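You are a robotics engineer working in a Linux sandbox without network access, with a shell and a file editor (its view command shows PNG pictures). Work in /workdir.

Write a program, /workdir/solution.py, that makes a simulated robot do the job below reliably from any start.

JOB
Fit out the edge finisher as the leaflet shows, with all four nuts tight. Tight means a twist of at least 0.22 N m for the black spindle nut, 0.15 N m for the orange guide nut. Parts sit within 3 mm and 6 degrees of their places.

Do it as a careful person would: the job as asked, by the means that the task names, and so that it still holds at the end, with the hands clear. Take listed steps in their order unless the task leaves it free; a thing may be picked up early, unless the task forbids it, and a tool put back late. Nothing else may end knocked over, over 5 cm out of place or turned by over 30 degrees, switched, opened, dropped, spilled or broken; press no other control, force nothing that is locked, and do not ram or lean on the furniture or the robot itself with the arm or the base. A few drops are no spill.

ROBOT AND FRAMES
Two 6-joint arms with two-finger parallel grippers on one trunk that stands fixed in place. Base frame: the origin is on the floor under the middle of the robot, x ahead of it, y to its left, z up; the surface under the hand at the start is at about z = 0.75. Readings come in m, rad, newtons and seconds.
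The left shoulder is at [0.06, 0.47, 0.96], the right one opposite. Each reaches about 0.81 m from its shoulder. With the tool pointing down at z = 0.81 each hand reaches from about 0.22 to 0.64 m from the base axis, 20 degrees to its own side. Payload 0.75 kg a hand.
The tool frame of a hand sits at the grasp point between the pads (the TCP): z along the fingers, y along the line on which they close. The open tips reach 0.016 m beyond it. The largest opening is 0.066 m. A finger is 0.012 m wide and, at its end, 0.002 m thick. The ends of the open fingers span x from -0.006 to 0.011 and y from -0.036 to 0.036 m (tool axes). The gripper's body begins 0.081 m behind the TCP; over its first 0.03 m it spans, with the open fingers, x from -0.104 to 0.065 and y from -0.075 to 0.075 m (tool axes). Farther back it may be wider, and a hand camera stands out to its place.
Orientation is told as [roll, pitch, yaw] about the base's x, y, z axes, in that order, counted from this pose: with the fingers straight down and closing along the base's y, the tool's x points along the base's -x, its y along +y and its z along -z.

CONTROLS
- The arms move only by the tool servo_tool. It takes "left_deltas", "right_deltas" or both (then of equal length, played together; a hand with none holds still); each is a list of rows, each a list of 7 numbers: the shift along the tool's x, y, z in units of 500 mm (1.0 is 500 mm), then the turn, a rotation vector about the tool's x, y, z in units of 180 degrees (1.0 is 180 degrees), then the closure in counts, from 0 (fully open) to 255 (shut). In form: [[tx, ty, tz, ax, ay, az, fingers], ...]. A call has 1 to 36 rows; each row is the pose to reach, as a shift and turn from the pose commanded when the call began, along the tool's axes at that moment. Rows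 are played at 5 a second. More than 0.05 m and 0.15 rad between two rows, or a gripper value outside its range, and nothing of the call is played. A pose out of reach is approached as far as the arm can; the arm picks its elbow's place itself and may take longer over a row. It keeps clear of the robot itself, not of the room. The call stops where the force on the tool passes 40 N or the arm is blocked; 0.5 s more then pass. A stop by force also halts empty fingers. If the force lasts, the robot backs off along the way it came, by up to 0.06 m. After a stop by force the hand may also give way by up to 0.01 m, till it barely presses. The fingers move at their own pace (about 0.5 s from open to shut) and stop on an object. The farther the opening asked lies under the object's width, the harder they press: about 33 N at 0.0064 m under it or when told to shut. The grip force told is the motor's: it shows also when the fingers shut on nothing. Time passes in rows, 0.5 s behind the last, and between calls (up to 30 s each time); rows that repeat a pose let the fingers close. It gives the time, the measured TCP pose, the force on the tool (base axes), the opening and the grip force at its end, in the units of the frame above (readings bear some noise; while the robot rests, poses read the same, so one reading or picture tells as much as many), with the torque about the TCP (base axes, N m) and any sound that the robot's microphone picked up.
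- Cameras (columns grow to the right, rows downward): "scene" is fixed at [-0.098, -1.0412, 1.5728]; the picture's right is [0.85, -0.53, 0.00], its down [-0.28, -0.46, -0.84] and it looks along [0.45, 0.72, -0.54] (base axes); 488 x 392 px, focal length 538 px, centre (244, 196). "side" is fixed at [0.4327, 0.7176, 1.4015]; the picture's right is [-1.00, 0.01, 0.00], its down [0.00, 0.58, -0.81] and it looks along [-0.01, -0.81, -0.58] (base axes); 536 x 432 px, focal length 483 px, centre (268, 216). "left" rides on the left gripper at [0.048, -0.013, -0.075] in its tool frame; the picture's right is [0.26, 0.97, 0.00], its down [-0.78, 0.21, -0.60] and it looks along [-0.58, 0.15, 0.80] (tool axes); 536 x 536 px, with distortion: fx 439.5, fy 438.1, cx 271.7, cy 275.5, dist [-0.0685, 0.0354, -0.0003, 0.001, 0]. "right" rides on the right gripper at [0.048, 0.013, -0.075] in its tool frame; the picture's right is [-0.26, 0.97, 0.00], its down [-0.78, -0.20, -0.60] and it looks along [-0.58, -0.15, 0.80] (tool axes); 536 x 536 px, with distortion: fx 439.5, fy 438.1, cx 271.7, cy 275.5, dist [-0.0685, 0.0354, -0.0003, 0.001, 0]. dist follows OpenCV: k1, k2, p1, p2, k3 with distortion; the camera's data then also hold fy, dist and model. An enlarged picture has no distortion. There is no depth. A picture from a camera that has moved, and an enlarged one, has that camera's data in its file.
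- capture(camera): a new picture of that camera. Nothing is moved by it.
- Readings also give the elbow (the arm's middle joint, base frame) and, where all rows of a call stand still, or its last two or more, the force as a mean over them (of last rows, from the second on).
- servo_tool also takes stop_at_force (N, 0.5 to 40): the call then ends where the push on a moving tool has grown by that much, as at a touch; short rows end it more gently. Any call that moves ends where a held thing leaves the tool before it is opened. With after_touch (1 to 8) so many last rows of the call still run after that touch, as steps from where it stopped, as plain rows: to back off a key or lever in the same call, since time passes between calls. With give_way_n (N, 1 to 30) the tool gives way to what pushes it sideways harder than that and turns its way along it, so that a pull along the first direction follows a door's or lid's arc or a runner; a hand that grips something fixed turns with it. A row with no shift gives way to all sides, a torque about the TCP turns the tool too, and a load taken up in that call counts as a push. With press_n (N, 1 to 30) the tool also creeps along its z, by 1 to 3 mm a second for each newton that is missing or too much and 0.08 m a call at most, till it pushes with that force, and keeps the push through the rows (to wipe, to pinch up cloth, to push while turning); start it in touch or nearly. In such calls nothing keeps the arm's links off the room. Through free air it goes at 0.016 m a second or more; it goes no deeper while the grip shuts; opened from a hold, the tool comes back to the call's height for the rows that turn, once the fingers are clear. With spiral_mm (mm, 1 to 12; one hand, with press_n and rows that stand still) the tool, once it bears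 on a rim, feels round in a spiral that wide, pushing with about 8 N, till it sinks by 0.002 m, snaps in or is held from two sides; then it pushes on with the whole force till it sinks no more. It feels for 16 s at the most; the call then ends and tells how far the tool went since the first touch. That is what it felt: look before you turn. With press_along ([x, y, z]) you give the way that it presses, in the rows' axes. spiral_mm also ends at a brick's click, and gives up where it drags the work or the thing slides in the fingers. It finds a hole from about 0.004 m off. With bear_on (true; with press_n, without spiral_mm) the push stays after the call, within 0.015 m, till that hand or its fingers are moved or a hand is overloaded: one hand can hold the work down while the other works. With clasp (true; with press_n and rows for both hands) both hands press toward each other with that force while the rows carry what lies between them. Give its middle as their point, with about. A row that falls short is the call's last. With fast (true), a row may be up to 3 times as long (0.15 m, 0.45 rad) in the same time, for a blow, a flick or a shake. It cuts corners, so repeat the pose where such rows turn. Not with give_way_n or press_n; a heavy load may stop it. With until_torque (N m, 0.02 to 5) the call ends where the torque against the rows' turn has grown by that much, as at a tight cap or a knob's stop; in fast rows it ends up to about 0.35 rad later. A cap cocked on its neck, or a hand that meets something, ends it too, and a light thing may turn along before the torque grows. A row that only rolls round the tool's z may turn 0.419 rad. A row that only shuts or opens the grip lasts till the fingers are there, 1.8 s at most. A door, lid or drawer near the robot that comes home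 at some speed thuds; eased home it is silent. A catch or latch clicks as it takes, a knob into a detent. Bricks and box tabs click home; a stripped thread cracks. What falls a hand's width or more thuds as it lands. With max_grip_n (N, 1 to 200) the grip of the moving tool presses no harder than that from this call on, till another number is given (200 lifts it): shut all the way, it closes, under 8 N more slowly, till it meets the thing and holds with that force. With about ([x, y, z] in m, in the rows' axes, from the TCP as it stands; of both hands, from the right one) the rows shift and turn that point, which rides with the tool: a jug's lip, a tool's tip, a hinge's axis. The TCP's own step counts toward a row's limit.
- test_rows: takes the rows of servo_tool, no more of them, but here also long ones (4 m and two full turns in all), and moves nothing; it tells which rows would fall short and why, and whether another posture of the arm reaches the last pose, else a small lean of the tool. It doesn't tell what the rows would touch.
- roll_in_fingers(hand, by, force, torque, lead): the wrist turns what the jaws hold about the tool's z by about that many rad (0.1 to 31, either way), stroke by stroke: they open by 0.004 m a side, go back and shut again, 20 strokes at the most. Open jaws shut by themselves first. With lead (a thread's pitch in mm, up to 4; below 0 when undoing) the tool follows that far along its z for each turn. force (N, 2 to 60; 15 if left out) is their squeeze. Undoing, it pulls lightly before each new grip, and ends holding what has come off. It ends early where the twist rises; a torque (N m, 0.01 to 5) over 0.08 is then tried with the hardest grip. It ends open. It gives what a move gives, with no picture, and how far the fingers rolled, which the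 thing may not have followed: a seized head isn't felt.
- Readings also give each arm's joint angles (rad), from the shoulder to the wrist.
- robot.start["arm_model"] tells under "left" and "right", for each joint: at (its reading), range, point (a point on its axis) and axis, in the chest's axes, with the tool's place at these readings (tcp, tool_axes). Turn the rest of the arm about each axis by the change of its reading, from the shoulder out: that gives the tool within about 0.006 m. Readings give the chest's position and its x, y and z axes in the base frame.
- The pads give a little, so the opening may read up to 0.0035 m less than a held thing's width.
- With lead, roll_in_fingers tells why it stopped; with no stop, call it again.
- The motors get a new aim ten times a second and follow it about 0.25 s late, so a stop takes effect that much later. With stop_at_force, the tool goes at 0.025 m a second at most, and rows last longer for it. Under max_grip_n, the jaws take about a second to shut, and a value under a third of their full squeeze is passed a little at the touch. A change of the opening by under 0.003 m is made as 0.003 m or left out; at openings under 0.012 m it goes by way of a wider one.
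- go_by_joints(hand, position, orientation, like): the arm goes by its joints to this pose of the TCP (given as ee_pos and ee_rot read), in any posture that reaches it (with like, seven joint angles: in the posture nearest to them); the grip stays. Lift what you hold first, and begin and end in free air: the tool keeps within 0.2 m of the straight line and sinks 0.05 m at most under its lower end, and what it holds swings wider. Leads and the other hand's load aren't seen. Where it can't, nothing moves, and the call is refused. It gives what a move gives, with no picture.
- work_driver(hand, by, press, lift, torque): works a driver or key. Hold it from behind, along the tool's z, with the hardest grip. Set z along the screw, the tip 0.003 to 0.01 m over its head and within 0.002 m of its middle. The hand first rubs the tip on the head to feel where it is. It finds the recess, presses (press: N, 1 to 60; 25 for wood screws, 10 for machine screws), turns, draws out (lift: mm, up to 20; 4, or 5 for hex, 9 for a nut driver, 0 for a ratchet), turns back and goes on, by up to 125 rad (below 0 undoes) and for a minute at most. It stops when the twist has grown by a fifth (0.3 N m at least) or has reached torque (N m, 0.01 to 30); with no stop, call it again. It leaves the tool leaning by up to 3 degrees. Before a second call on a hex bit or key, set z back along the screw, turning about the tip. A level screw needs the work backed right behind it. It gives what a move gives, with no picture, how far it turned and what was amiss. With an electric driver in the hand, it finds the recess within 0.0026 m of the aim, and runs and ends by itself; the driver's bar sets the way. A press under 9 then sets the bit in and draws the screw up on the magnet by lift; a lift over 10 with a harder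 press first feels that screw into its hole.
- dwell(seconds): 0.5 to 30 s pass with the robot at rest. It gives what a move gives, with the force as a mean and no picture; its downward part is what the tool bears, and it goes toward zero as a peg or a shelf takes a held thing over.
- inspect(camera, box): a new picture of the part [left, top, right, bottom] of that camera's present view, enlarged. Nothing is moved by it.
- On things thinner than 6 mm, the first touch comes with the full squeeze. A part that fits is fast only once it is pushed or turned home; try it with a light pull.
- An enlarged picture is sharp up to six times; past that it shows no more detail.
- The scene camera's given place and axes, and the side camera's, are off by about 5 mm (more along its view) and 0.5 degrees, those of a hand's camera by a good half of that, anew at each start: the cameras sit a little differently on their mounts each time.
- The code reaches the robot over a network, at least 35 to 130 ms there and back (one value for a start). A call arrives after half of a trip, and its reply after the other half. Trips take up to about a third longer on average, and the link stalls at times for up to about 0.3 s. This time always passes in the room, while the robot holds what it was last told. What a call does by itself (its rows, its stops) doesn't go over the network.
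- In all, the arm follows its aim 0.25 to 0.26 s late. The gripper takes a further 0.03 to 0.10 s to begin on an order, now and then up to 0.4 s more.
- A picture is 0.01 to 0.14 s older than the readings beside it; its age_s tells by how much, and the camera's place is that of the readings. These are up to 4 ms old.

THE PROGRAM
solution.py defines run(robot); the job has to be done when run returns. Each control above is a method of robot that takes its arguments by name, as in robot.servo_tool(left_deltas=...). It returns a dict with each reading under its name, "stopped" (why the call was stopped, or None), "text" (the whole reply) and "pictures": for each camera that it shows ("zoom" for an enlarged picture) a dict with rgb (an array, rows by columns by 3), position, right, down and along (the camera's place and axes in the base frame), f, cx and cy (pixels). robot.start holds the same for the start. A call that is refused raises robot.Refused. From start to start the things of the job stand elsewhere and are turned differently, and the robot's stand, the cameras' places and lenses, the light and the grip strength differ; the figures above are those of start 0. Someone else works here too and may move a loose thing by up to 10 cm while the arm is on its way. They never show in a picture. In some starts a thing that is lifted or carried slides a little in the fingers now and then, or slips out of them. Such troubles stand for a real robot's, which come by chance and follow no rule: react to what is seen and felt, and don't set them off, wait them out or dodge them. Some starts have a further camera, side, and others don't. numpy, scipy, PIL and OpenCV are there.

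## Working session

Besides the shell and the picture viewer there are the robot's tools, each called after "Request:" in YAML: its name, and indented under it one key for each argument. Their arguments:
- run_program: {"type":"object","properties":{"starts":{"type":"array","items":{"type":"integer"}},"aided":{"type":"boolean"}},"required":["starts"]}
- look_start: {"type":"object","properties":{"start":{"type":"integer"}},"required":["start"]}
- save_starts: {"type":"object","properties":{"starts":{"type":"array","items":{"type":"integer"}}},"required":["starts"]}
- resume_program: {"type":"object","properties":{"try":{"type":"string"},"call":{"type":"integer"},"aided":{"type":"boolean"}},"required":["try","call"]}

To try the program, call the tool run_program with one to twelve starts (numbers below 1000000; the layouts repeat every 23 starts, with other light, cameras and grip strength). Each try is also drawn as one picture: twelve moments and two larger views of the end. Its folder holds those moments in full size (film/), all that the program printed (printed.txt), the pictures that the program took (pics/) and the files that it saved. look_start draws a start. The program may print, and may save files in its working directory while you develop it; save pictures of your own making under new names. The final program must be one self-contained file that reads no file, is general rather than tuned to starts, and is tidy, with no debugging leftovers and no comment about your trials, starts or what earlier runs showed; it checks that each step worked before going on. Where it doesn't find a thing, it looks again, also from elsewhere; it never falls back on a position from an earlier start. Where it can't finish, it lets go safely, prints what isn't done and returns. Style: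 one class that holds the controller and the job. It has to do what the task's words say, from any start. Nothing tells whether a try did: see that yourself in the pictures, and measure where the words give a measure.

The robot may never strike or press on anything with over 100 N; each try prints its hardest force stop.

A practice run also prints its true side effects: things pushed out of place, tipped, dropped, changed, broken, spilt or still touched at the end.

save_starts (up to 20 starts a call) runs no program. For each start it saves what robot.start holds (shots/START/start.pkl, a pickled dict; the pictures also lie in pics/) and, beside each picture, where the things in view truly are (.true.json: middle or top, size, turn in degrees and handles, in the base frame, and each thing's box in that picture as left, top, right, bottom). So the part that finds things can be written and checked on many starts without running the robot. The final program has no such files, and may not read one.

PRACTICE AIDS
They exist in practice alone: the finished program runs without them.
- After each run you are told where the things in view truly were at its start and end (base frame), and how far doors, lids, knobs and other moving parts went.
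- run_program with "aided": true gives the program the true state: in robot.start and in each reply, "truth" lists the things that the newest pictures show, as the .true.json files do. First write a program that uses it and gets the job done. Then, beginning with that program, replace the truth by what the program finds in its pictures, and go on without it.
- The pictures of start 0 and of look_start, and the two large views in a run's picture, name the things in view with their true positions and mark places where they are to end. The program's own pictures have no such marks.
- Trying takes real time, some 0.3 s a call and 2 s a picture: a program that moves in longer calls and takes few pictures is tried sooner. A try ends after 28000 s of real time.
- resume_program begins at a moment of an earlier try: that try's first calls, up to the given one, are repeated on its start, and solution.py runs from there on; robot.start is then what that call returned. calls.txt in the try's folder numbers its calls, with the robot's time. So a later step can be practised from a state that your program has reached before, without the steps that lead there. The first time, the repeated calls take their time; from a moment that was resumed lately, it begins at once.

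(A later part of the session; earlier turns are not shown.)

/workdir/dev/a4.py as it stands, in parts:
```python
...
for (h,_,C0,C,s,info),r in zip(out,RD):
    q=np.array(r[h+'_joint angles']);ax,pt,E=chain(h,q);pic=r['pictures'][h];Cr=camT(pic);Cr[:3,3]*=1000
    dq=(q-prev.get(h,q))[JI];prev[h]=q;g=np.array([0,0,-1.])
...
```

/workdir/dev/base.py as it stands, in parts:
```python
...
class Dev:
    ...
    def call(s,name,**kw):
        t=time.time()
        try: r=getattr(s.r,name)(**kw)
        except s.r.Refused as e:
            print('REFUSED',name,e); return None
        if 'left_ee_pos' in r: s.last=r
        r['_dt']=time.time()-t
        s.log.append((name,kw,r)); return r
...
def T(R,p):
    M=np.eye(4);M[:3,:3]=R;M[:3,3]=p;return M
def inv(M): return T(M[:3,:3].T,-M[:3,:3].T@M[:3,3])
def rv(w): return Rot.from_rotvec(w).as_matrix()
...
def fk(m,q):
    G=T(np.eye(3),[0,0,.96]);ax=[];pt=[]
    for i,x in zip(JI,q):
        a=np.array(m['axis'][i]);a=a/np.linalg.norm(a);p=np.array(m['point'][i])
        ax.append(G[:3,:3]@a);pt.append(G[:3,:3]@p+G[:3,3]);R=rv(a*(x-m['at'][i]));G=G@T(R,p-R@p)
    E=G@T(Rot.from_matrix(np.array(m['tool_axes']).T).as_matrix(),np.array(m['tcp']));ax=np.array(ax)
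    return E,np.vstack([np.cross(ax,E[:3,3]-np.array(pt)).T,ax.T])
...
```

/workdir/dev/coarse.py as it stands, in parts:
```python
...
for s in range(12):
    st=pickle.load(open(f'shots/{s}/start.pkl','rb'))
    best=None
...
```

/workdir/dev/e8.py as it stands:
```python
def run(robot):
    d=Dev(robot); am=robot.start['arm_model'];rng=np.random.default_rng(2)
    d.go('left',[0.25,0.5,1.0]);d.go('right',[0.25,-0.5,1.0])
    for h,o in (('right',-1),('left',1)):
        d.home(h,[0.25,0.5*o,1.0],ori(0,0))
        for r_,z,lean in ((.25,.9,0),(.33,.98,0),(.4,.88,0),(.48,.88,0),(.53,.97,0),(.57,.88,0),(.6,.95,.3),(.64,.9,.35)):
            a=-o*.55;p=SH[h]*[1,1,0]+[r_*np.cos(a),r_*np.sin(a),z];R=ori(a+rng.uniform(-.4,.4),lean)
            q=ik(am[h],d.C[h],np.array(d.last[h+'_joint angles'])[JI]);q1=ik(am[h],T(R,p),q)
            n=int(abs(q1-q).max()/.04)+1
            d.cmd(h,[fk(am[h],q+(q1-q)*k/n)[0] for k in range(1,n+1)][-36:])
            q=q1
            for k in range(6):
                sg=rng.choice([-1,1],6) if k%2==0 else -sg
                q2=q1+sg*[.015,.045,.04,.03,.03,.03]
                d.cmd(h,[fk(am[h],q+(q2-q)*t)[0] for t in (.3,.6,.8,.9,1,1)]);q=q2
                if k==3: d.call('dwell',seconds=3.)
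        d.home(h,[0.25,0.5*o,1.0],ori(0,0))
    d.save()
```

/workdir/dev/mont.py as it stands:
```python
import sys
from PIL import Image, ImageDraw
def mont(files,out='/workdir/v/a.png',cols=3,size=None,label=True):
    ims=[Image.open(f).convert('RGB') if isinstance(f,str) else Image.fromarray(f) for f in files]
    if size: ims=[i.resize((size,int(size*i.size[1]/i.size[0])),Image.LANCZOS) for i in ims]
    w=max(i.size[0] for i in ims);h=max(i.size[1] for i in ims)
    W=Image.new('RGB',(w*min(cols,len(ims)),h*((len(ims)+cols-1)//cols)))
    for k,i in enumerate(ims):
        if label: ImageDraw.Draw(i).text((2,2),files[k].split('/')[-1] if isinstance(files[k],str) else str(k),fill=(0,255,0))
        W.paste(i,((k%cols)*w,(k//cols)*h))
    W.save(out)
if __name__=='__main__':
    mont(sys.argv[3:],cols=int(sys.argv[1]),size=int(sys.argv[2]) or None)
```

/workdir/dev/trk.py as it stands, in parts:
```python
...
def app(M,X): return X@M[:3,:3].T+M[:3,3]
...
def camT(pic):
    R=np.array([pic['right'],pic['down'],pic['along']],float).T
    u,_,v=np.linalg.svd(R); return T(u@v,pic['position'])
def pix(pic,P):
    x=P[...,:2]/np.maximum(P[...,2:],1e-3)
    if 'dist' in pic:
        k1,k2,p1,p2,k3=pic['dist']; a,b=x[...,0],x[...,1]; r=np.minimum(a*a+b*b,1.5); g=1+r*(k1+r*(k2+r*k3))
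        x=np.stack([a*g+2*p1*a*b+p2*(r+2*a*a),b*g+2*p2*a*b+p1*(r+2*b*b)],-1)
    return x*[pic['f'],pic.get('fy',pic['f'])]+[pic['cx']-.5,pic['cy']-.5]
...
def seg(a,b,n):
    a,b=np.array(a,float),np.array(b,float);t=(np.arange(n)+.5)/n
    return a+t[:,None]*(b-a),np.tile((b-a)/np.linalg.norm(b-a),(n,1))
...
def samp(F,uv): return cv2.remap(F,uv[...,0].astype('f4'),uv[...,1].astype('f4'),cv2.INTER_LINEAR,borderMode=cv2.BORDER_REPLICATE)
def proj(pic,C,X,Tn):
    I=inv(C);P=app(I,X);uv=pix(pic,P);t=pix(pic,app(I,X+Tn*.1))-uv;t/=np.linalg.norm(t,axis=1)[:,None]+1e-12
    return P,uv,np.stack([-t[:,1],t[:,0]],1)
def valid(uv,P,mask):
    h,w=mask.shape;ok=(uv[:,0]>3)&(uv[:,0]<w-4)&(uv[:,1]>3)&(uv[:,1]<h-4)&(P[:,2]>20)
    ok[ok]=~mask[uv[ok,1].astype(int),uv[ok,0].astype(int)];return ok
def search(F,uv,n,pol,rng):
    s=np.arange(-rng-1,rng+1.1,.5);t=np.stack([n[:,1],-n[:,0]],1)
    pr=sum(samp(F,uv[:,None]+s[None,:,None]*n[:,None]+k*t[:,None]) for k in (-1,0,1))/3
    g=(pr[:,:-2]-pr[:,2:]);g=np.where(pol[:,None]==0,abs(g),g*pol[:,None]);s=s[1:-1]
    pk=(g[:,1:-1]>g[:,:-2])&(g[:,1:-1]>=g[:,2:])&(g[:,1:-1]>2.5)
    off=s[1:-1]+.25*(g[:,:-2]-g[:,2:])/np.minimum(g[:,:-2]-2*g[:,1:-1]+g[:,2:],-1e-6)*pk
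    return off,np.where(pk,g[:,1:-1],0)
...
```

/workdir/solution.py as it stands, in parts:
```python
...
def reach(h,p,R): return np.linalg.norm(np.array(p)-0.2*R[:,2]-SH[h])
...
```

View /workdir/v/a.png

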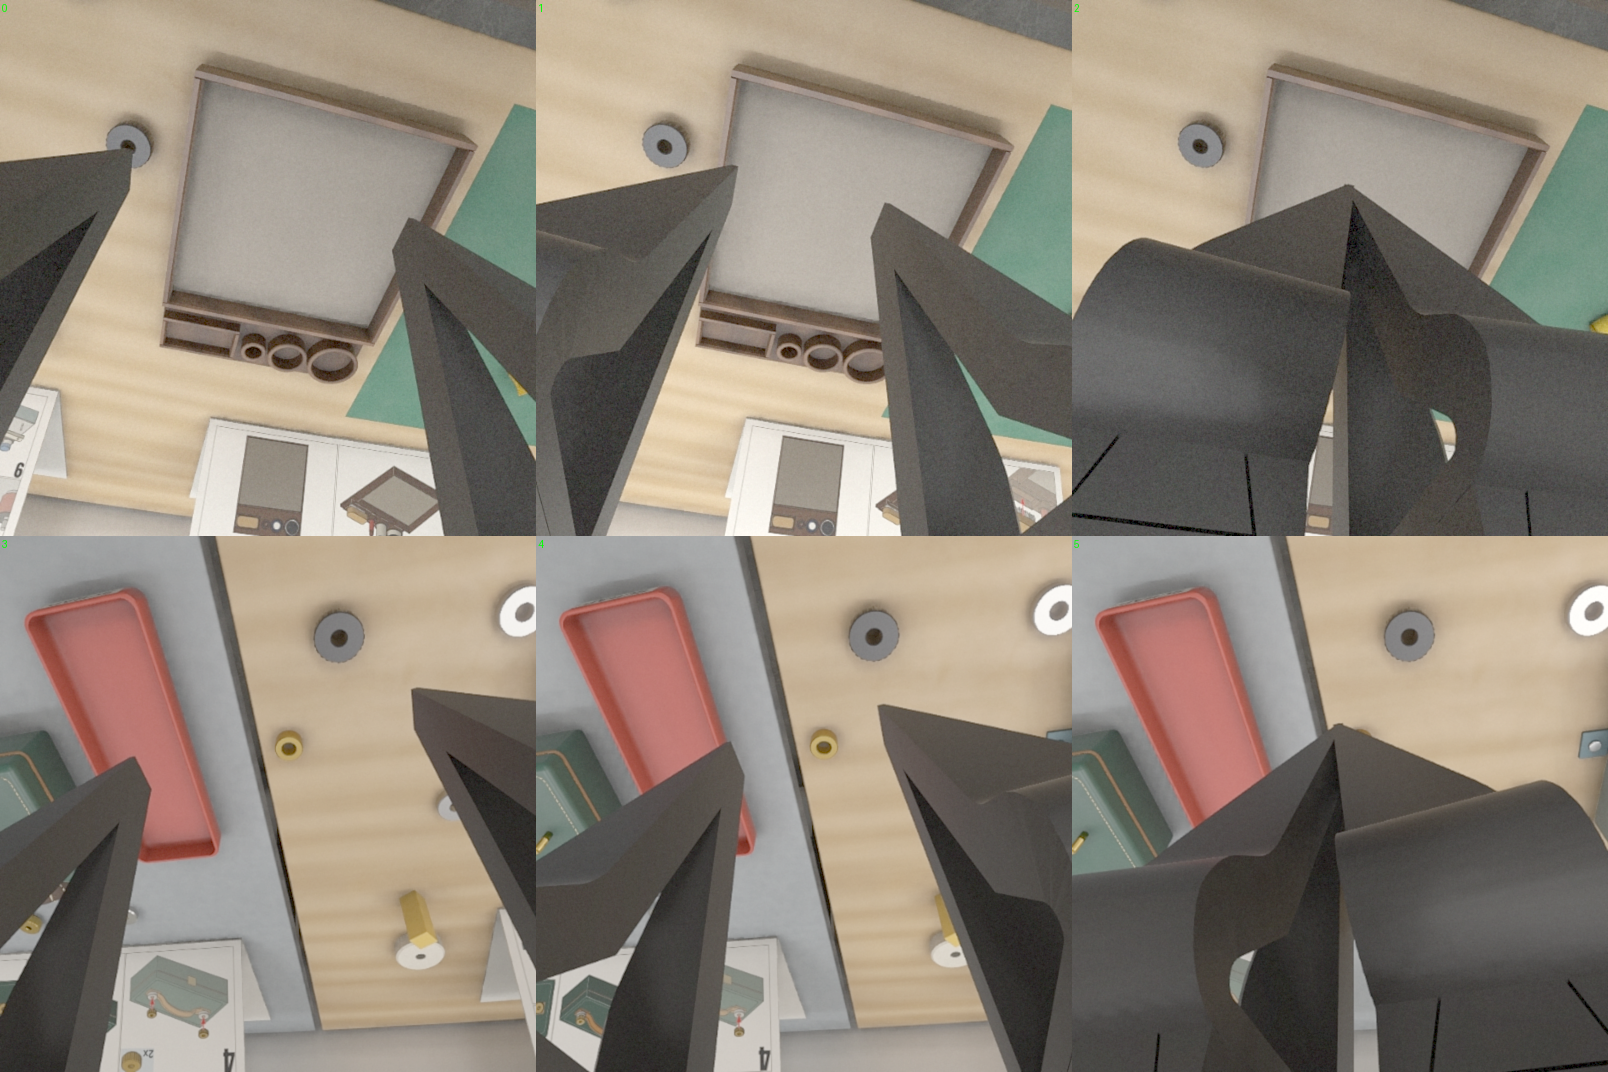

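```bash
cd /workdir; cat > dev/a8.py <<'EOF'
import sys;sys.path.insert(0,'dev')
from trk import *
from base import rpy
from scipy.optimize import least_squares
np.set_printoptions(linewidth=200,suppress=True,precision=2)
log=pickle.load(open('runs/006_start4/log.pkl','rb'));V=[]
for n,kw,r in log:
    if 'left_ee_pos' in r:last=r
    if n=='capture':
        h=kw['camera']
        if last[h+'_grip_width']>.01:V.append((h+'4',r['pictures'][h],last[h+'_grip_width']*1e3))
MT={'left':[],'right':[]}
for s in range(12):
    st=pickle.load(open(f'shots/{s}/start.pkl','rb'))
    for h in MT:
        m=st['arm_model'][h];E=T(Rot.from_matrix(np.array(m['tool_axes']).T).as_matrix(),np.array(m['tcp'])+[0,0,.96]);MT[h].append(inv(E)@camT(st['pictures'][h]))
        if s!=4:V.append((h+str(s),st['pictures'][h],st[h+'_grip_width']*1e3))
for h in MT:
    M=np.mean(MT[h],0);print(h,(M[:3]*[1,1,1,1000]).round(4).tolist(),np.std(MT[h],0)[:3,3]*1e3);MT[h]=T(Rot.from_matrix(M[:3,:3]).as_matrix(),M[:3,3]*1e3)
keys=sorted(set(v[0] for v in V))
# near tip x, far tip x, tip z, inner y, outer y, slopes: far edge x, inner y, near edge x, outer y ; 
G=np.array([8.5,-3.5,16,0,1.5,.42,.03,.42,.4]);
def lines(G,w,s):
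    xn,xf,z,yi,yo,a,b,c,d=G;h=w/2
    L=[seg([xn,s*(h+yi),z],[xf,s*(h+yi),z],5),seg([xf,s*(h+yi),z],[xf-a*45,s*(h+yi+b*45),z-45],24),seg([xn+c*30,s*(h+yo+d*30),z-30],[xn,s*(h+yo),z],24)]
    X=np.vstack([l[0] for l in L]);Tn=np.vstack([l[1] for l in L])*s
    return X,Tn
def both(G,w): a,b=lines(G,w,1),lines(G,w,-1);return np.vstack([a[0],b[0]]),np.vstack([a[1],b[1]])
x=np.r_[G,np.zeros(6*len(keys))]
def cam(x,k): y=x[9+6*keys.index(k):][:6];return MT[k.rstrip('0123456789')]@T(rv(y[3:]/57.3),y[:3])
Fs=[cv2.GaussianBlur(np.minimum(v[1]['rgb'].astype('f4').max(-1),255),(0,0),.7) for v in V]
for rng,sg in ((30,15),(20,6),(10,3),(5,1.5),(3,1)):
    O=[]
    for (k,pic,w),F in zip(V,Fs):
        X,Tn=both(x[:9],w);P,uv,n=proj(pic,cam(x,k),X,Tn);ok=valid(uv,P,np.zeros((536,536),bool))
        off,g=search(F,uv,n,-np.ones(len(X)),rng);ins=np.stack([samp(F,(uv+(off[:,j:j+1]-3)*n)[None])[0] for j in range(off.shape[1])],1);g=g*(ins<60)*np.exp(-.5*(off/(2*sg))**2)
        j=g.argmax(1);i=np.arange(len(X));O.append((uv+off[i,j][:,None]*n,n,ok&(g[i,j]>5)))
    def res(x): return np.r_[np.concatenate([((pix(pic,app(inv(cam(x,k)),both(x[:9],w)[0]))-t)*n).sum(1)[ok] for (k,pic,w),(t,n,ok) in zip(V,O)]),x[9:]/np.tile([1.7,1.7,1.7,.17,.17,.17],len(keys))]
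    so=least_squares(res,x,loss='soft_l1',f_scale=max(sg/2,1),max_nfev=8);x=so.x;print(x[:9].round(3).tolist(),np.median(abs(so.fun)),[o[2].sum() for o in O][:12])
print(x[9:].reshape(-1,6).mean(0),x[9:].reshape(-1,6).std(0));print([(k,x[9+6*keys.index(k):][:6]) for k in('left4','right4')])
ims=[]
for k,pic,w in (V[0],V[2],V[8],V[12]):
    im=(255*(pic['rgb']/255)**.5).astype('u1');im=cv2.resize(im,None,fx=2,fy=2)
    for u in pix(pic,app(inv(cam(x,k)),both(x[:9],w)[0])): cv2.circle(im,tuple(((u+.25)*32).astype(int)),24,(255,0,0),-1,shift=4)
    ims.append(im[200:800])
from mont import mont
mont(ims,cols=2,size=750)
EOF
time python3 dev/a8.py
```

```text
left [[0.2562, -0.7758, -0.5766, 48.6], [0.9666, 0.2056, 0.1529, -12.3664], [-0.0, -0.5966, 0.8026, -74.2673]] [1.   1.1  0.11]
right [[-0.2557, -0.7759, -0.5767, 48.278], [0.9667, -0.2052, -0.1526, 13.0444], [0.0001, -0.5966, 0.8026, -74.6823]] [0.39 0.56 0.1 ]
[8.455, -3.489, 15.977, 0.03, 1.498, 0.375, 0.108, 0.212, 0.391] 4.236027158520911 [np.int64(94), np.int64(93), np.int64(91), np.int64(99), np.int64(94), np.int64(84), np.int64(88), np.int64(90), np.int64(90), np.int64(85), np.int64(82), np.int64(95)]
[8.243, -1.715, 15.577, 0.053, 1.803, 0.354, 0.097, 0.201, 0.444] 0.5016742644651231 [np.int64(101), np.int64(103), np.int64(101), np.int64(101), np.int64(101), np.int64(97), np.int64(99), np.int64(105), np.int64(105), np.int64(96), np.int64(91), np.int64(102)]
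[8.4, -1.458, 14.962, -0.063, 2.06, 0.358, 0.099, 0.204, 0.432] 0.21806258064496684 [np.int64(101), np.int64(103), np.int64(98), np.int64(103), np.int64(101), np.int64(96), np.int64(100), np.int64(105), np.int64(106), np.int64(96), np.int64(98), np.int64(97)]
[8.457, -1.344, 14.863, -0.081, 2.169, 0.359, 0.099, 0.205, 0.425] 0.11252938983277809 [np.int64(100), np.int64(103), np.int64(97), np.int64(96), np.int64(100), np.int64(96), np.int64(100), np.int64(105), np.int64(106), np.int64(96), np.int64(94), np.int64(97)]
[8.581, -1.238, 14.837, -0.066, 2.15, 0.357, 0.098, 0.205, 0.426] 0.09895790227134887 [np.int64(100), np.int64(103), np.int64(97), np.int64(93), np.int64(101), np.int64(96), np.int64(100), np.int64(105), np.int64(106), np.int64(96), np.int64(94), np.int64(96)]
[-0.34  0.08 -0.02 -0.03  0.   -0.  ] [2.08 1.55 2.46 0.14 0.59 0.46]
[('left4', array([ 0.22,  1.02, -4.41, -0.08,  0.09,  0.04])), ('right4', array([-0.74,  0.14, -4.01,  0.03, -0.2 , -0.12]))]
real	0m45.461s
user	0m50.088s
sys	0m0.491s
```

View /workdir/v/a.png

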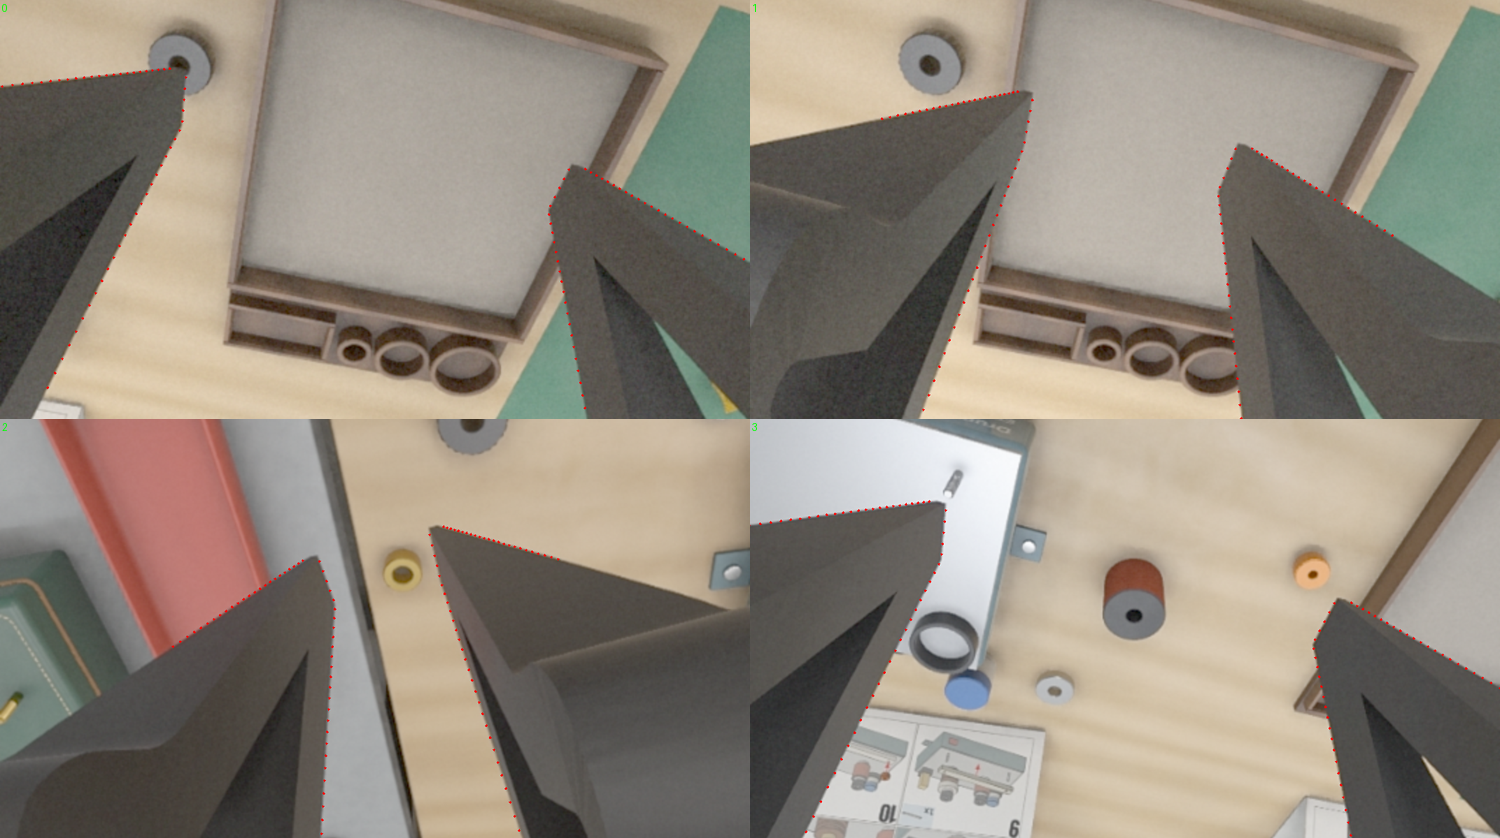

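```bash
cd /workdir; mkdir -p src; python3 - <<'EOF'
import json,glob,pickle
for f in glob.glob('shots/*/pics/*.true.json'):
    for t in json.load(open(f))['things']:
        if t['name'] in('leaflet','scrap tray') and ('shots/4' in f or 'shots/6' in f or 'shots/1/' in f): print(f,t)
import sys;sys.path.insert(0,'dev')
from trk import *
np.set_printoptions(suppress=True,precision=1,linewidth=200)
for s in range(12):
    st=pickle.load(open(f'shots/{s}/start.pkl','rb'));o=[]
    for h in ('left','right'):
        m=st['arm_model'][h];E=T(Rot.from_matrix(np.array(m['tool_axes']).T).as_matrix(),np.array(m['tcp'])+[0,0,.96]);o+=list((inv(E)@camT(st['pictures'][h]))[:3,3]*1e3)+[st['pictures'][h]['f']]
    print(s,np.array(o))
EOF
cat > src/00_head.py <<'EOF'
"""Fit out the edge finisher as its leaflet shows.

Lengths are in mm, angles in rad. Poses are 4 x 4 matrices. "World" is the robot's base frame as the
hand cameras see it. A hand's pose is that of its tip frame: the tool's axes, midway between the
ends of the fingers.
"""
from types import SimpleNamespace

import cv2
import numpy as np
from scipy.spatial.transform import Rotation

HANDS = ("left", "right")
JOINTS = [0, 1, 3, 4, 5, 6]            # the entries of a joint reading that move
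UP = np.array([0.0, 0.0, 1.0])
TOOL_DOWN = np.diag([-1.0, 1.0, -1.0])
TABLE = 750.0
WRIST = 200.0                          # from the wrist's centre to the tool's grasp point
REACH = 600.0                          # farthest the wrist's centre is sent from the shoulder
OPEN = 66.0
TIP = np.array([3.7, 0.0, 14.8])       # the ends of the fingers in the tool frame

# The machine's frame: in the middle of its top plate, x toward its back, y to the left.
PLATE_HEIGHT = 50.0
PLATE = (81.4, 126.6)
POSTS = {                              # x, y, radius, height
    "short spindle": (12.2, 50.0, 5.0, 74.0),
    "long spindle": (12.2, -50.0, 5.0, 94.0),
    "left stud": (-59.8, 95.0, 3.0, 25.6),
    "right stud": (-59.8, -95.0, 3.0, 25.6),
}
ROUND_SOCKET = (58.2, 103.0, 21.7, 13.5)
SQUARE_SOCKET = (60.1, -106.0, 14.7, 16.0)

PARTS = {                              # radius (half width if not round), height, radius of the hole
    "collar": (16.0, 9.0, 5.6),
    "drum": (21.5, 42.0, 5.6),
    "burnisher": (24.0, 32.0, 5.6),
    "spacer": (11.0, 12.0, 5.6),
    "felt": (27.0, 18.0, 5.6),
    "black nut": (17.0, 16.0, 5.2),
    "orange nut": (12.5, 16.0, 3.2),
    "jar": (17.0, 40.0, 0.0),
    "wax": (10.0, 55.0, 0.0),
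    "guide": (12.0, 12.0, 3.6),
}
GUIDE_HALF_LENGTH = 110.0
GUIDE_HOLE = 95.0


class Setback(Exception):
    """A step did not work out."""


# ---------------------------------------------------------------------------------------- geometry

def turn(vector):
    return cv2.Rodrigues(np.asarray(vector, float).reshape(3))[0]


def turn_vector(rotation):
    return Rotation.from_matrix(rotation).as_rotvec()


def pose(rotation=None, position=(0, 0, 0)):
    result = np.eye(4)
    result[:3, 3] = position
    if rotation is not None:
        result[:3, :3] = rotation
    return result


def inverse(p):
    return pose(p[:3, :3].T, -p[:3, :3].T @ p[:3, 3])


def apply(p, points):
    return np.asarray(points, float) @ p[:3, :3].T + p[:3, 3]


def shifted(p, shift):
    return pose(p[:3, :3], p[:3, 3] + shift)


def nudge(step):
    """The pose of a small shift and turn, given as six numbers."""
    return pose(turn(step[3:]), step[:3])


def difference(a, b):
    """The shift and turn from a to b, in a's axes."""
    relative = inverse(a) @ b
    return np.r_[relative[:3, 3], turn_vector(relative[:3, :3])]


def between(a, b, share):
    return a @ nudge(difference(a, b) * share)


def attitude(yaw, lean):
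    """Fingers closing level, leaning from straight down toward the direction yaw."""
    return turn(UP * yaw) @ turn([0, -lean, 0]) @ TOOL_DOWN


def wrap(angle, period=2 * np.pi):
    return (angle + period / 2) % period - period / 2


def heading(vector):
    return float(np.arctan2(vector[1], vector[0]))


def along(angle):
    return np.array([np.cos(angle), np.sin(angle), 0.0])


def segment(a, b, count):
    """Points on a straight edge, with its direction."""
    a, b = np.asarray(a, float), np.asarray(b, float)
    share = (np.arange(count) + 0.5) / count
    return a + share[:, None] * (b - a), np.tile((b - a) / np.linalg.norm(b - a), (count, 1))


def arc(centre, radius, z, start, end, count):
    """Points on a level arc, with its direction."""
    angle = start + (np.arange(count) + 0.5) / count * (end - start)
    cos, sin = np.cos(angle), np.sin(angle)
    points = np.stack([centre[0] + radius * cos, centre[1] + radius * sin, np.full(count, z)], 1)
    return points, np.stack([-sin, cos, np.zeros(count)], 1)


def cylinder_outline(eye, centre, radius, low, high, count):
    """The near foot, a side, the far rim and the other side of an upright cylinder."""
    offset = eye[:2] - centre[:2]
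    middle = heading(offset)
    half = np.arccos(min(radius / max(np.linalg.norm(offset), 1e-6), 0.999))
    first, second = (np.asarray(centre[:2]) + radius * along(middle + s * half)[:2] for s in (1, -1))
    side = max(2, int((high - low) / 4))
    return [arc(centre, radius, low, middle - half, middle + half, count),
            segment([*first, low], [*first, high], side),
            arc(centre, radius, high, middle + half, middle - half + 2 * np.pi, count),
            segment([*second, high], [*second, low], side)]


def box_outline(eye, centre, half, low, high, spacing):
    """The outline of an upright box, and the near edges of its top."""
    corners = [np.asarray(centre[:2]) + np.multiply(half, s) for s in ((1, -1), (1, 1), (-1, 1), (-1, -1))]
    facing = [(eye[:2] - c) @ along(i * np.pi / 2)[:2] > 0 for i, c in enumerate(corners)]
    outline, creases = [], []
    for i, a in enumerate(corners):
        b = corners[(i + 1) % 4]
        count = max(2, int(np.linalg.norm(b - a) / spacing))
        z, following = (low if facing[k % 4] else high for k in (i, i + 1))
        outline.append(segment([*a, z], [*b, z], count))
        if facing[i]:
            creases.append(segment([*a, high], [*b, high], count))
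        if following != z:
            outline.append(segment([*b, z], [*b, following], max(2, int((high - low) / spacing))))
    return outline, creases


def gather(edges):
    """Join (edge, polarity) pairs. Polarity: 1 lighter inside, -1 darker inside, 0 any contrast."""
    return (np.vstack([e[0] for e, _ in edges]), np.vstack([e[1] for e, _ in edges]),
            np.concatenate([np.full(len(e[0]), p) for e, p in edges]))


def hidden(points, eye, centre, radius, low, high):
    """Which points an upright cylinder hides from the eye."""
    rays = eye - points
    rise = np.where(np.abs(rays[:, 2]) < 1e-6, 1e-6, rays[:, 2])
    first, last = (np.clip((z - points[:, 2]) / rise, 0, 1) for z in (low, high))
    nearest = ((np.asarray(centre[:2]) - points[:, :2]) * rays[:, :2]).sum(1) / ((rays[:, :2] ** 2).sum(1) + 1e-9)
    nearest = np.clip(nearest, first, last)
    gap = np.linalg.norm(points[:, :2] + nearest[:, None] * rays[:, :2] - centre[:2], axis=1)
    return (gap < radius) & (last > first)


def sample(image, pixels):
    return cv2.remap(image, pixels[..., 0].astype("f4"), pixels[..., 1].astype("f4"), cv2.INTER_LINEAR,
                     borderMode=cv2.BORDER_REPLICATE)


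EOF
cat > src/10_arm.py <<'EOF'
class EdgeFinisherJob:
    """The controller of both arms and the job that they do."""

    def __init__(self, robot):
        self.robot = robot
        self.reading = robot.start
        self.arm = {hand: self.describe_arm(hand) for hand in HANDS}
        self.machine = None
        self.sightings = []            # pictures of the machine, for the calibration
        self.fitted = []               # the parts that are on the machine
        self.loose = []                # the parts that lie about

    # ------------------------------------------------------------------------------------ kinematics

    def describe_arm(self, hand):
        model = self.robot.start["arm_model"][hand]
        chest = 1000 * np.array(self.robot.start["chest position"])
        axes = np.array(model["axis"])[JOINTS]
        points = 1000 * np.array(model["point"])[JOINTS] + chest
        tool = pose(Rotation.from_matrix(np.array(model["tool_axes"]).T).as_matrix(),
                    1000 * np.array(model["tcp"]) + chest)
        mount = inverse(tool) @ self.given_pose(self.robot.start["pictures"][hand])
        arm = SimpleNamespace(
            axes=axes / np.linalg.norm(axes, axis=1)[:, None], points=points, tool=tool,
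            at=np.array(model["at"])[JOINTS], limits=np.array(model["range"])[JOINTS], shoulder=points[1],
            side=1 if hand == "left" else -1, mount=mount, tip=inverse(mount) @ pose(None, TIP),
            errors=np.zeros(17), closure=0, held=None)
        arm.lag = self.friction(arm, arm.at)[0]
        return arm

    @staticmethod
    def forward(arm, angles):
        """The tool's pose as the motors tell it, and the joints' axes and points on them."""
        moved, axes, points = np.eye(4), np.empty((6, 3)), np.empty((6, 3))
        for i in range(6):
            axes[i], points[i] = moved[:3, :3] @ arm.axes[i], apply(moved, arm.points[i])
            rotation = turn(arm.axes[i] * (angles[i] - arm.at[i]))
            moved = moved @ pose(rotation, arm.points[i] - rotation @ arm.points[i])
        return moved @ arm.tool, axes, points

    def jacobian(self, arm, angles):
        tool, axes, points = self.forward(arm, angles)
        return tool, np.vstack([np.cross(axes, tool[:3, 3] - points).T, axes.T])

    def solve(self, arm, target, angles):
        """The joint angles for a tool pose, nearest to the given ones."""
        scale = np.array([1, 1, 1, WRIST, WRIST, WRIST])
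        for _ in range(40):
            tool, jacobian = self.jacobian(arm, angles)
            error = scale * np.r_[target[:3, 3] - tool[:3, 3], turn_vector(target[:3, :3] @ tool[:3, :3].T)]
            if np.abs(error).max() < 0.01:
                break
            jacobian = jacobian * scale[:, None]
            step = np.linalg.solve(jacobian.T @ jacobian + np.eye(6), jacobian.T @ error)
            angles = angles + step * min(1.0, 0.3 / np.abs(step).max())
            angles[2] = max(angles[2], 0.06)
        return angles

    def read_tool(self, hand):
        rotation = Rotation.from_euler("xyz", self.reading[hand + "_ee_rot"]).as_matrix() @ TOOL_DOWN
        return pose(rotation, 1000 * np.array(self.reading[hand + "_ee_pos"]))

    def read_angles(self, hand):
        return self.solve(self.arm[hand], self.read_tool(hand), np.array(self.reading[hand + "_joint angles"])[JOINTS])

    def opening(self, hand):
        return 1000 * self.reading[hand + "_grip_width"]

    def deviation(self, arm, angles):
        """What turns a pose told by the motors into the true one: the base's shift and tilt, the joints' offsets."""
        _, axes, points = self.forward(arm, angles)
        result = pose(None, arm.errors[:3])
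        for axis, point, error in zip([(1, 0, 0), (0, 1, 0), *axes], [points[0], points[0], *points], arm.errors[3:11]):
            rotation = turn(np.multiply(axis, error))
            result = result @ pose(rotation, point - rotation @ point)
        return result

    def camera_pose(self, arm, tool, angles):
        return self.deviation(arm, angles) @ tool @ arm.mount @ nudge(arm.errors[11:])

    def tip_pose(self, hand):
        arm = self.arm[hand]
        return self.camera_pose(arm, self.read_tool(hand), self.read_angles(hand)) @ arm.tip

    def angles_for(self, arm, tip, angles):
        """The joint readings at which the fingers truly have this pose, or the nearest within reach."""
        tool = tip @ inverse(arm.mount @ nudge(arm.errors[11:]) @ arm.tip)
        for _ in range(2):
            angles = self.solve(arm, self.within_reach(arm, inverse(self.deviation(arm, angles)) @ tool), angles)
        return angles

    @staticmethod
    def within_reach(arm, tool):
        wrist = tool[:3, 3] - WRIST * tool[:3, 2] - arm.shoulder
        room = np.sqrt(max(REACH ** 2 - wrist[2] ** 2, 1.0)) / np.linalg.norm(wrist[:2])
        return tool if room >= 1 else shifted(tool, np.r_[wrist[:2] * (room - 1), 0])

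    # ---------------------------------------------------------------------------------------- motion

    def friction(self, arm, angles):
        """How far each joint's aim leads it at rest, and the half width of its dead band."""
        stretch = np.linalg.norm((self.forward(arm, angles)[2][4] - arm.shoulder)[:2]) / 1000
        return (np.array([0, -0.005 - 0.042 * stretch, -0.006, 0, 0, 0]),
                np.array([0.002, 0.0075 + 0.024 * stretch, 0.0055, 0.0025, 0.0035, 0.003]))

    def call(self, name, **arguments):
        reply = getattr(self.robot, name)(**arguments)
        if "left_ee_pos" in reply:
            self.reading = reply
        return reply

    def play(self, hand, steps, **options):
        """Play shifts and turns of the aim, each counted from the present aim in its axes."""
        rows = [[*(step[:3] / 500).tolist(), *(step[3:] / np.pi).tolist(), self.arm[hand].closure] for step in steps]
        return self.call("servo_tool", **{hand + "_deltas": rows}, **options)["stopped"]

    def drive(self, hand, aims, free=True, **options):
        """Send the joints' aims along a path and keep track of how far they lead the joints."""
        arm = self.arm[hand]
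        before = self.read_angles(hand)
        poses = [self.forward(arm, before + arm.lag)[0]]
        for aim in aims:
            start, end = poses[-1], self.forward(arm, aim)[0]
            step = difference(start, end)
            count = int(max(np.linalg.norm(step[:3]) / 45, np.linalg.norm(step[3:]) / 0.135)) + 1
            poses += [between(start, end, (k + 1) / count) for k in range(count)]
        stopped = None
        for first in range(0, len(poses) - 1, 36):
            stopped = self.play(hand, [difference(poses[first], p) for p in poses[first + 1:first + 37]], **options)
            if stopped:
                break
        self.track_lag(hand, before, None if stopped else aims[-1], free)
        return stopped

    def track_lag(self, hand, before, aim, free):
        arm = self.arm[hand]
        angles = self.read_angles(hand)
        sag, band = self.friction(arm, angles)
        arm.lag = sag if aim is None else aim - angles
        if free:
            arm.lag = np.clip(arm.lag, sag - band, sag + band)

    def follow(self, hand, tips, pace=40.0, free=True, **options):
        """Move the fingers through these poses, by pace per row, with the joints' friction allowed for."""
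        arm = self.arm[hand]
        angles, last = self.read_angles(hand), self.tip_pose(hand)
        sag, band = self.friction(arm, angles)
        lead, aims = np.clip((arm.lag - sag) / band, -1, 1), []
        for tip in tips:
            step = difference(last, tip)
            count = int(max(np.linalg.norm(step[:3]), 330 * np.linalg.norm(step[3:])) / pace) + 1
            for k in range(count):
                following = self.angles_for(arm, between(last, tip, (k + 1) / count), angles)
                lead = np.clip(lead + (following - angles) / 0.0015, -1, 1)
                angles = following
                sag, band = self.friction(arm, angles)
                aims.append(self.reachable_aim(arm, angles + sag + band * lead))
            last = tip
        return self.drive(hand, aims + aims[-1:], free, **options)

    @staticmethod
    def reachable_aim(arm, aim):
        return np.clip(aim, arm.limits[:, 0] + 0.05, arm.limits[:, 1] - 0.05)

    def trim(self, hand, shift, height_weight=0.35):
        """A small shift of the fingers. Turning the aim is coarse, so only its position is changed."""
        arm = self.arm[hand]
        angles = self.read_angles(hand)
        sag, band = self.friction(arm, angles)
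        aim, aim_jacobian = self.jacobian(arm, angles + arm.lag)
        tool, jacobian = self.jacobian(arm, angles)
        motion = jacobian[:3] + np.cross(jacobian[3:].T, tool[:3, :3] @ TIP).T
        response = np.linalg.inv(aim_jacobian)[:, :3]
        grid = np.stack(np.meshgrid(*[np.linspace(-1, 1, 13)] * 3), -1).reshape(-1, 3)
        best = np.asarray(shift, float)
        for size in ((6, 6, 14), (1.5, 1.5, 4), (0.3, 0.3, 1)):
            tries = best + grid * size
            lead = arm.lag - sag + tries @ response.T
            moved = (lead - np.clip(lead, -band, band)) @ motion.T
            cost = (((moved - shift) * (1, 1, height_weight)) ** 2).sum(1) + 0.002 * (tries ** 2).sum(1)
            best = tries[cost.argmin()]
        stopped = self.play(hand, [np.r_[aim[:3, :3].T @ best, 0, 0, 0]] * 2)
        self.track_lag(hand, angles, None if stopped else angles + arm.lag + response @ best, True)

    def settle(self, hand, tip, point=(0, 0, 0), level=0.4, height=1.5, angle=0.02):
        """Bring a point that rides with the fingers to where it is in the pose tip. Tells what is missing."""
        for attempt in range(12):
            now = self.tip_pose(hand)
            error = apply(tip, point) - apply(now, point)
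            askew = np.linalg.norm(difference(now, tip)[3:])
            coarse = askew > angle or np.linalg.norm(error[:2]) > 4 or abs(error[2]) > 4 + height
            if coarse and attempt < 4:
                self.follow(hand, [tip], pace=10)
            elif np.linalg.norm(error[:2]) > level or abs(error[2]) > height:
                self.trim(hand, np.clip(error, -5, 5))
            else:
                break
        return apply(tip, point) - apply(self.tip_pose(hand), point)

    def set_opening(self, hand, width, **options):
        self.arm[hand].closure = int(np.clip(round(255 * (1 - width / OPEN)), 0, 255))
        self.play(hand, [np.zeros(6)] * 2, **options)

    def park(self, hand):
        arm = self.arm[hand]
        self.follow(hand, [pose(attitude(0, 0), arm.shoulder + (220, 0, 40))])

EOF
cat > src/20_fit.py <<'EOF'
    # -------------------------------------------------------------------------------------- pictures

    @staticmethod
    def given_pose(picture):
        axes = np.array([picture["right"], picture["down"], picture["along"]], float).T
        return pose(Rotation.from_matrix(axes).as_matrix(), 1000 * np.array(picture["position"]))

    def look(self, camera):
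        """Take a picture and prepare it for finding edges."""
        return self.make_view(camera, self.call("capture", camera=camera)["pictures"][camera])

    def make_view(self, camera, picture):
        rgb = picture["rgb"].astype("f4")
        red, green, blue = cv2.split(rgb)
        pale = 0.7 * blue + 0.3 * green - 0.6 * np.maximum(red - blue, 0)
        lifted = 16 * np.sqrt(rgb + 6)
        grey = lifted.mean(2, keepdims=True)
        channels = cv2.GaussianBlur(np.dstack([pale, 0.58 * grey + 1.2 * (lifted - grey)]), (0, 0), 0.7)
        view = SimpleNamespace(picture=picture, rgb=rgb, channels=channels, hand=None,
                               blocked=np.zeros(pale.shape, bool), camera=self.given_pose(picture))
        if camera in HANDS:
            arm = self.arm[camera]
            view.hand, view.tool, view.angles = camera, view.camera @ inverse(arm.mount), self.read_angles(camera)
            view.camera = self.camera_pose(arm, view.tool, view.angles)
            view.blocked = self.finger_mask(view, self.opening(camera))
        return view

    @staticmethod
    def pixels(view, points):
        """Where points, given in the camera's frame, lie in the picture."""
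        picture = view.picture
        flat = points[..., :2] / np.maximum(points[..., 2:], 1.0)
        if "dist" in picture:
            k1, k2, p1, p2, k3 = picture["dist"]
            x, y = flat[..., 0], flat[..., 1]
            r2 = np.minimum(x * x + y * y, 1.5)
            gain = 1 + r2 * (k1 + r2 * (k2 + r2 * k3))
            flat = np.stack([x * gain + 2 * p1 * x * y + p2 * (r2 + 2 * x * x),
                             y * gain + 2 * p2 * x * y + p1 * (r2 + 2 * y * y)], -1)
        return flat * (picture["f"], picture.get("fy", picture["f"])) + (picture["cx"] - 0.5, picture["cy"] - 0.5)

    @staticmethod
    def in_sight(view, points, pixels):
        height, width = view.blocked.shape
        inside = (points[..., 2] > 15) & (pixels.min(-1) > 3) & (pixels[..., 0] < width - 4) & (pixels[..., 1] < height - 4)
        at = np.where(inside[..., None], pixels, 0).astype(int)
        return inside & ~view.blocked[at[..., 1], at[..., 0]]

    def project_edges(self, view, relative, points, tangents):
        """Edge points in the camera's frame, their pixels and their outward normals in the picture."""
        seen = apply(relative, points)
        pixels = self.pixels(view, seen)
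        step = self.pixels(view, apply(relative, points + 0.1 * tangents)) - pixels
        step /= np.linalg.norm(step, axis=1)[:, None] + 1e-12
        return seen, pixels, np.stack([-step[:, 1], step[:, 0]], 1)

    @staticmethod
    def scan(view, pixels, normals, polarity, span):
        """Offsets and strengths of the edges that cross each normal."""
        offsets = np.arange(-span - 1, span + 1.1, 0.5)
        line = pixels[:, None] + offsets[None, :, None] * normals[:, None]
        across = normals[:, None, ::-1] * (1, -1)
        profile = sum(sample(view.channels, line + k * across) for k in (-1, 0, 1)) / 3
        drop = profile[:, :-2] - profile[:, 2:]
        slope = np.where(polarity[:, None] == 0, np.linalg.norm(drop[..., 1:], axis=2), drop[..., 0] * polarity[:, None])
        before, here, after = slope[:, :-2], slope[:, 1:-1], slope[:, 2:]
        peak = (here > before) & (here >= after) & (here > 2.5)
        fine = 0.25 * (before - after) / np.minimum(before - 2 * here + after, -1e-6)
        return offsets[2:-2] + np.where(peak, fine, 0), np.where(peak, here / (here + 10), 0)

    def fit_edges(self, view, edges, guess, spread, span, start=None):
        """Fit a thing's pose in the camera's frame to the picture.

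        edges(eye) gives its edge points as seen from a place in its own frame; spread is the doubt in
        the guess, as six deviations or as a covariance, in its own axes.
        """
        prior = np.diag(1 / np.square(spread)) if np.ndim(spread) == 1 else np.linalg.inv(spread)
        fit = SimpleNamespace(pose=guess if start is None else start, support=0.0, share=0.0, information=0 * prior)
        for limit in [s for s in (30, 16, 9, 5) if s <= span] + [3, 2.5]:
            blur = 0.42 * limit if limit > 5 else 0.27 * limit
            points, tangents, polarity = edges(inverse(fit.pose)[:3, 3])
            seen, pixels, normals = self.project_edges(view, fit.pose, points, tangents)
            use = self.in_sight(view, seen, pixels)
            if use.sum() < 8:
                fit.support = fit.share = 0.0
                break
            points, pixels, normals = points[use], pixels[use], normals[use]
            offsets, strengths = self.scan(view, pixels, normals, polarity[use], limit)
            for _ in range(4):
                seen = apply(fit.pose, points)
                now = self.pixels(view, seen)
                gaps = offsets - ((now - pixels) * normals).sum(1)[:, None]
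                votes = strengths * np.exp(-0.5 * (gaps / blur) ** 2)
                total = votes.sum(1)
                weights, residuals = total / (total + 0.08), (votes * gaps).sum(1) / (total + 1e-9)
                rate = np.stack([((self.pixels(view, seen + 0.01 * axis) - now) * normals).sum(1) / 0.01
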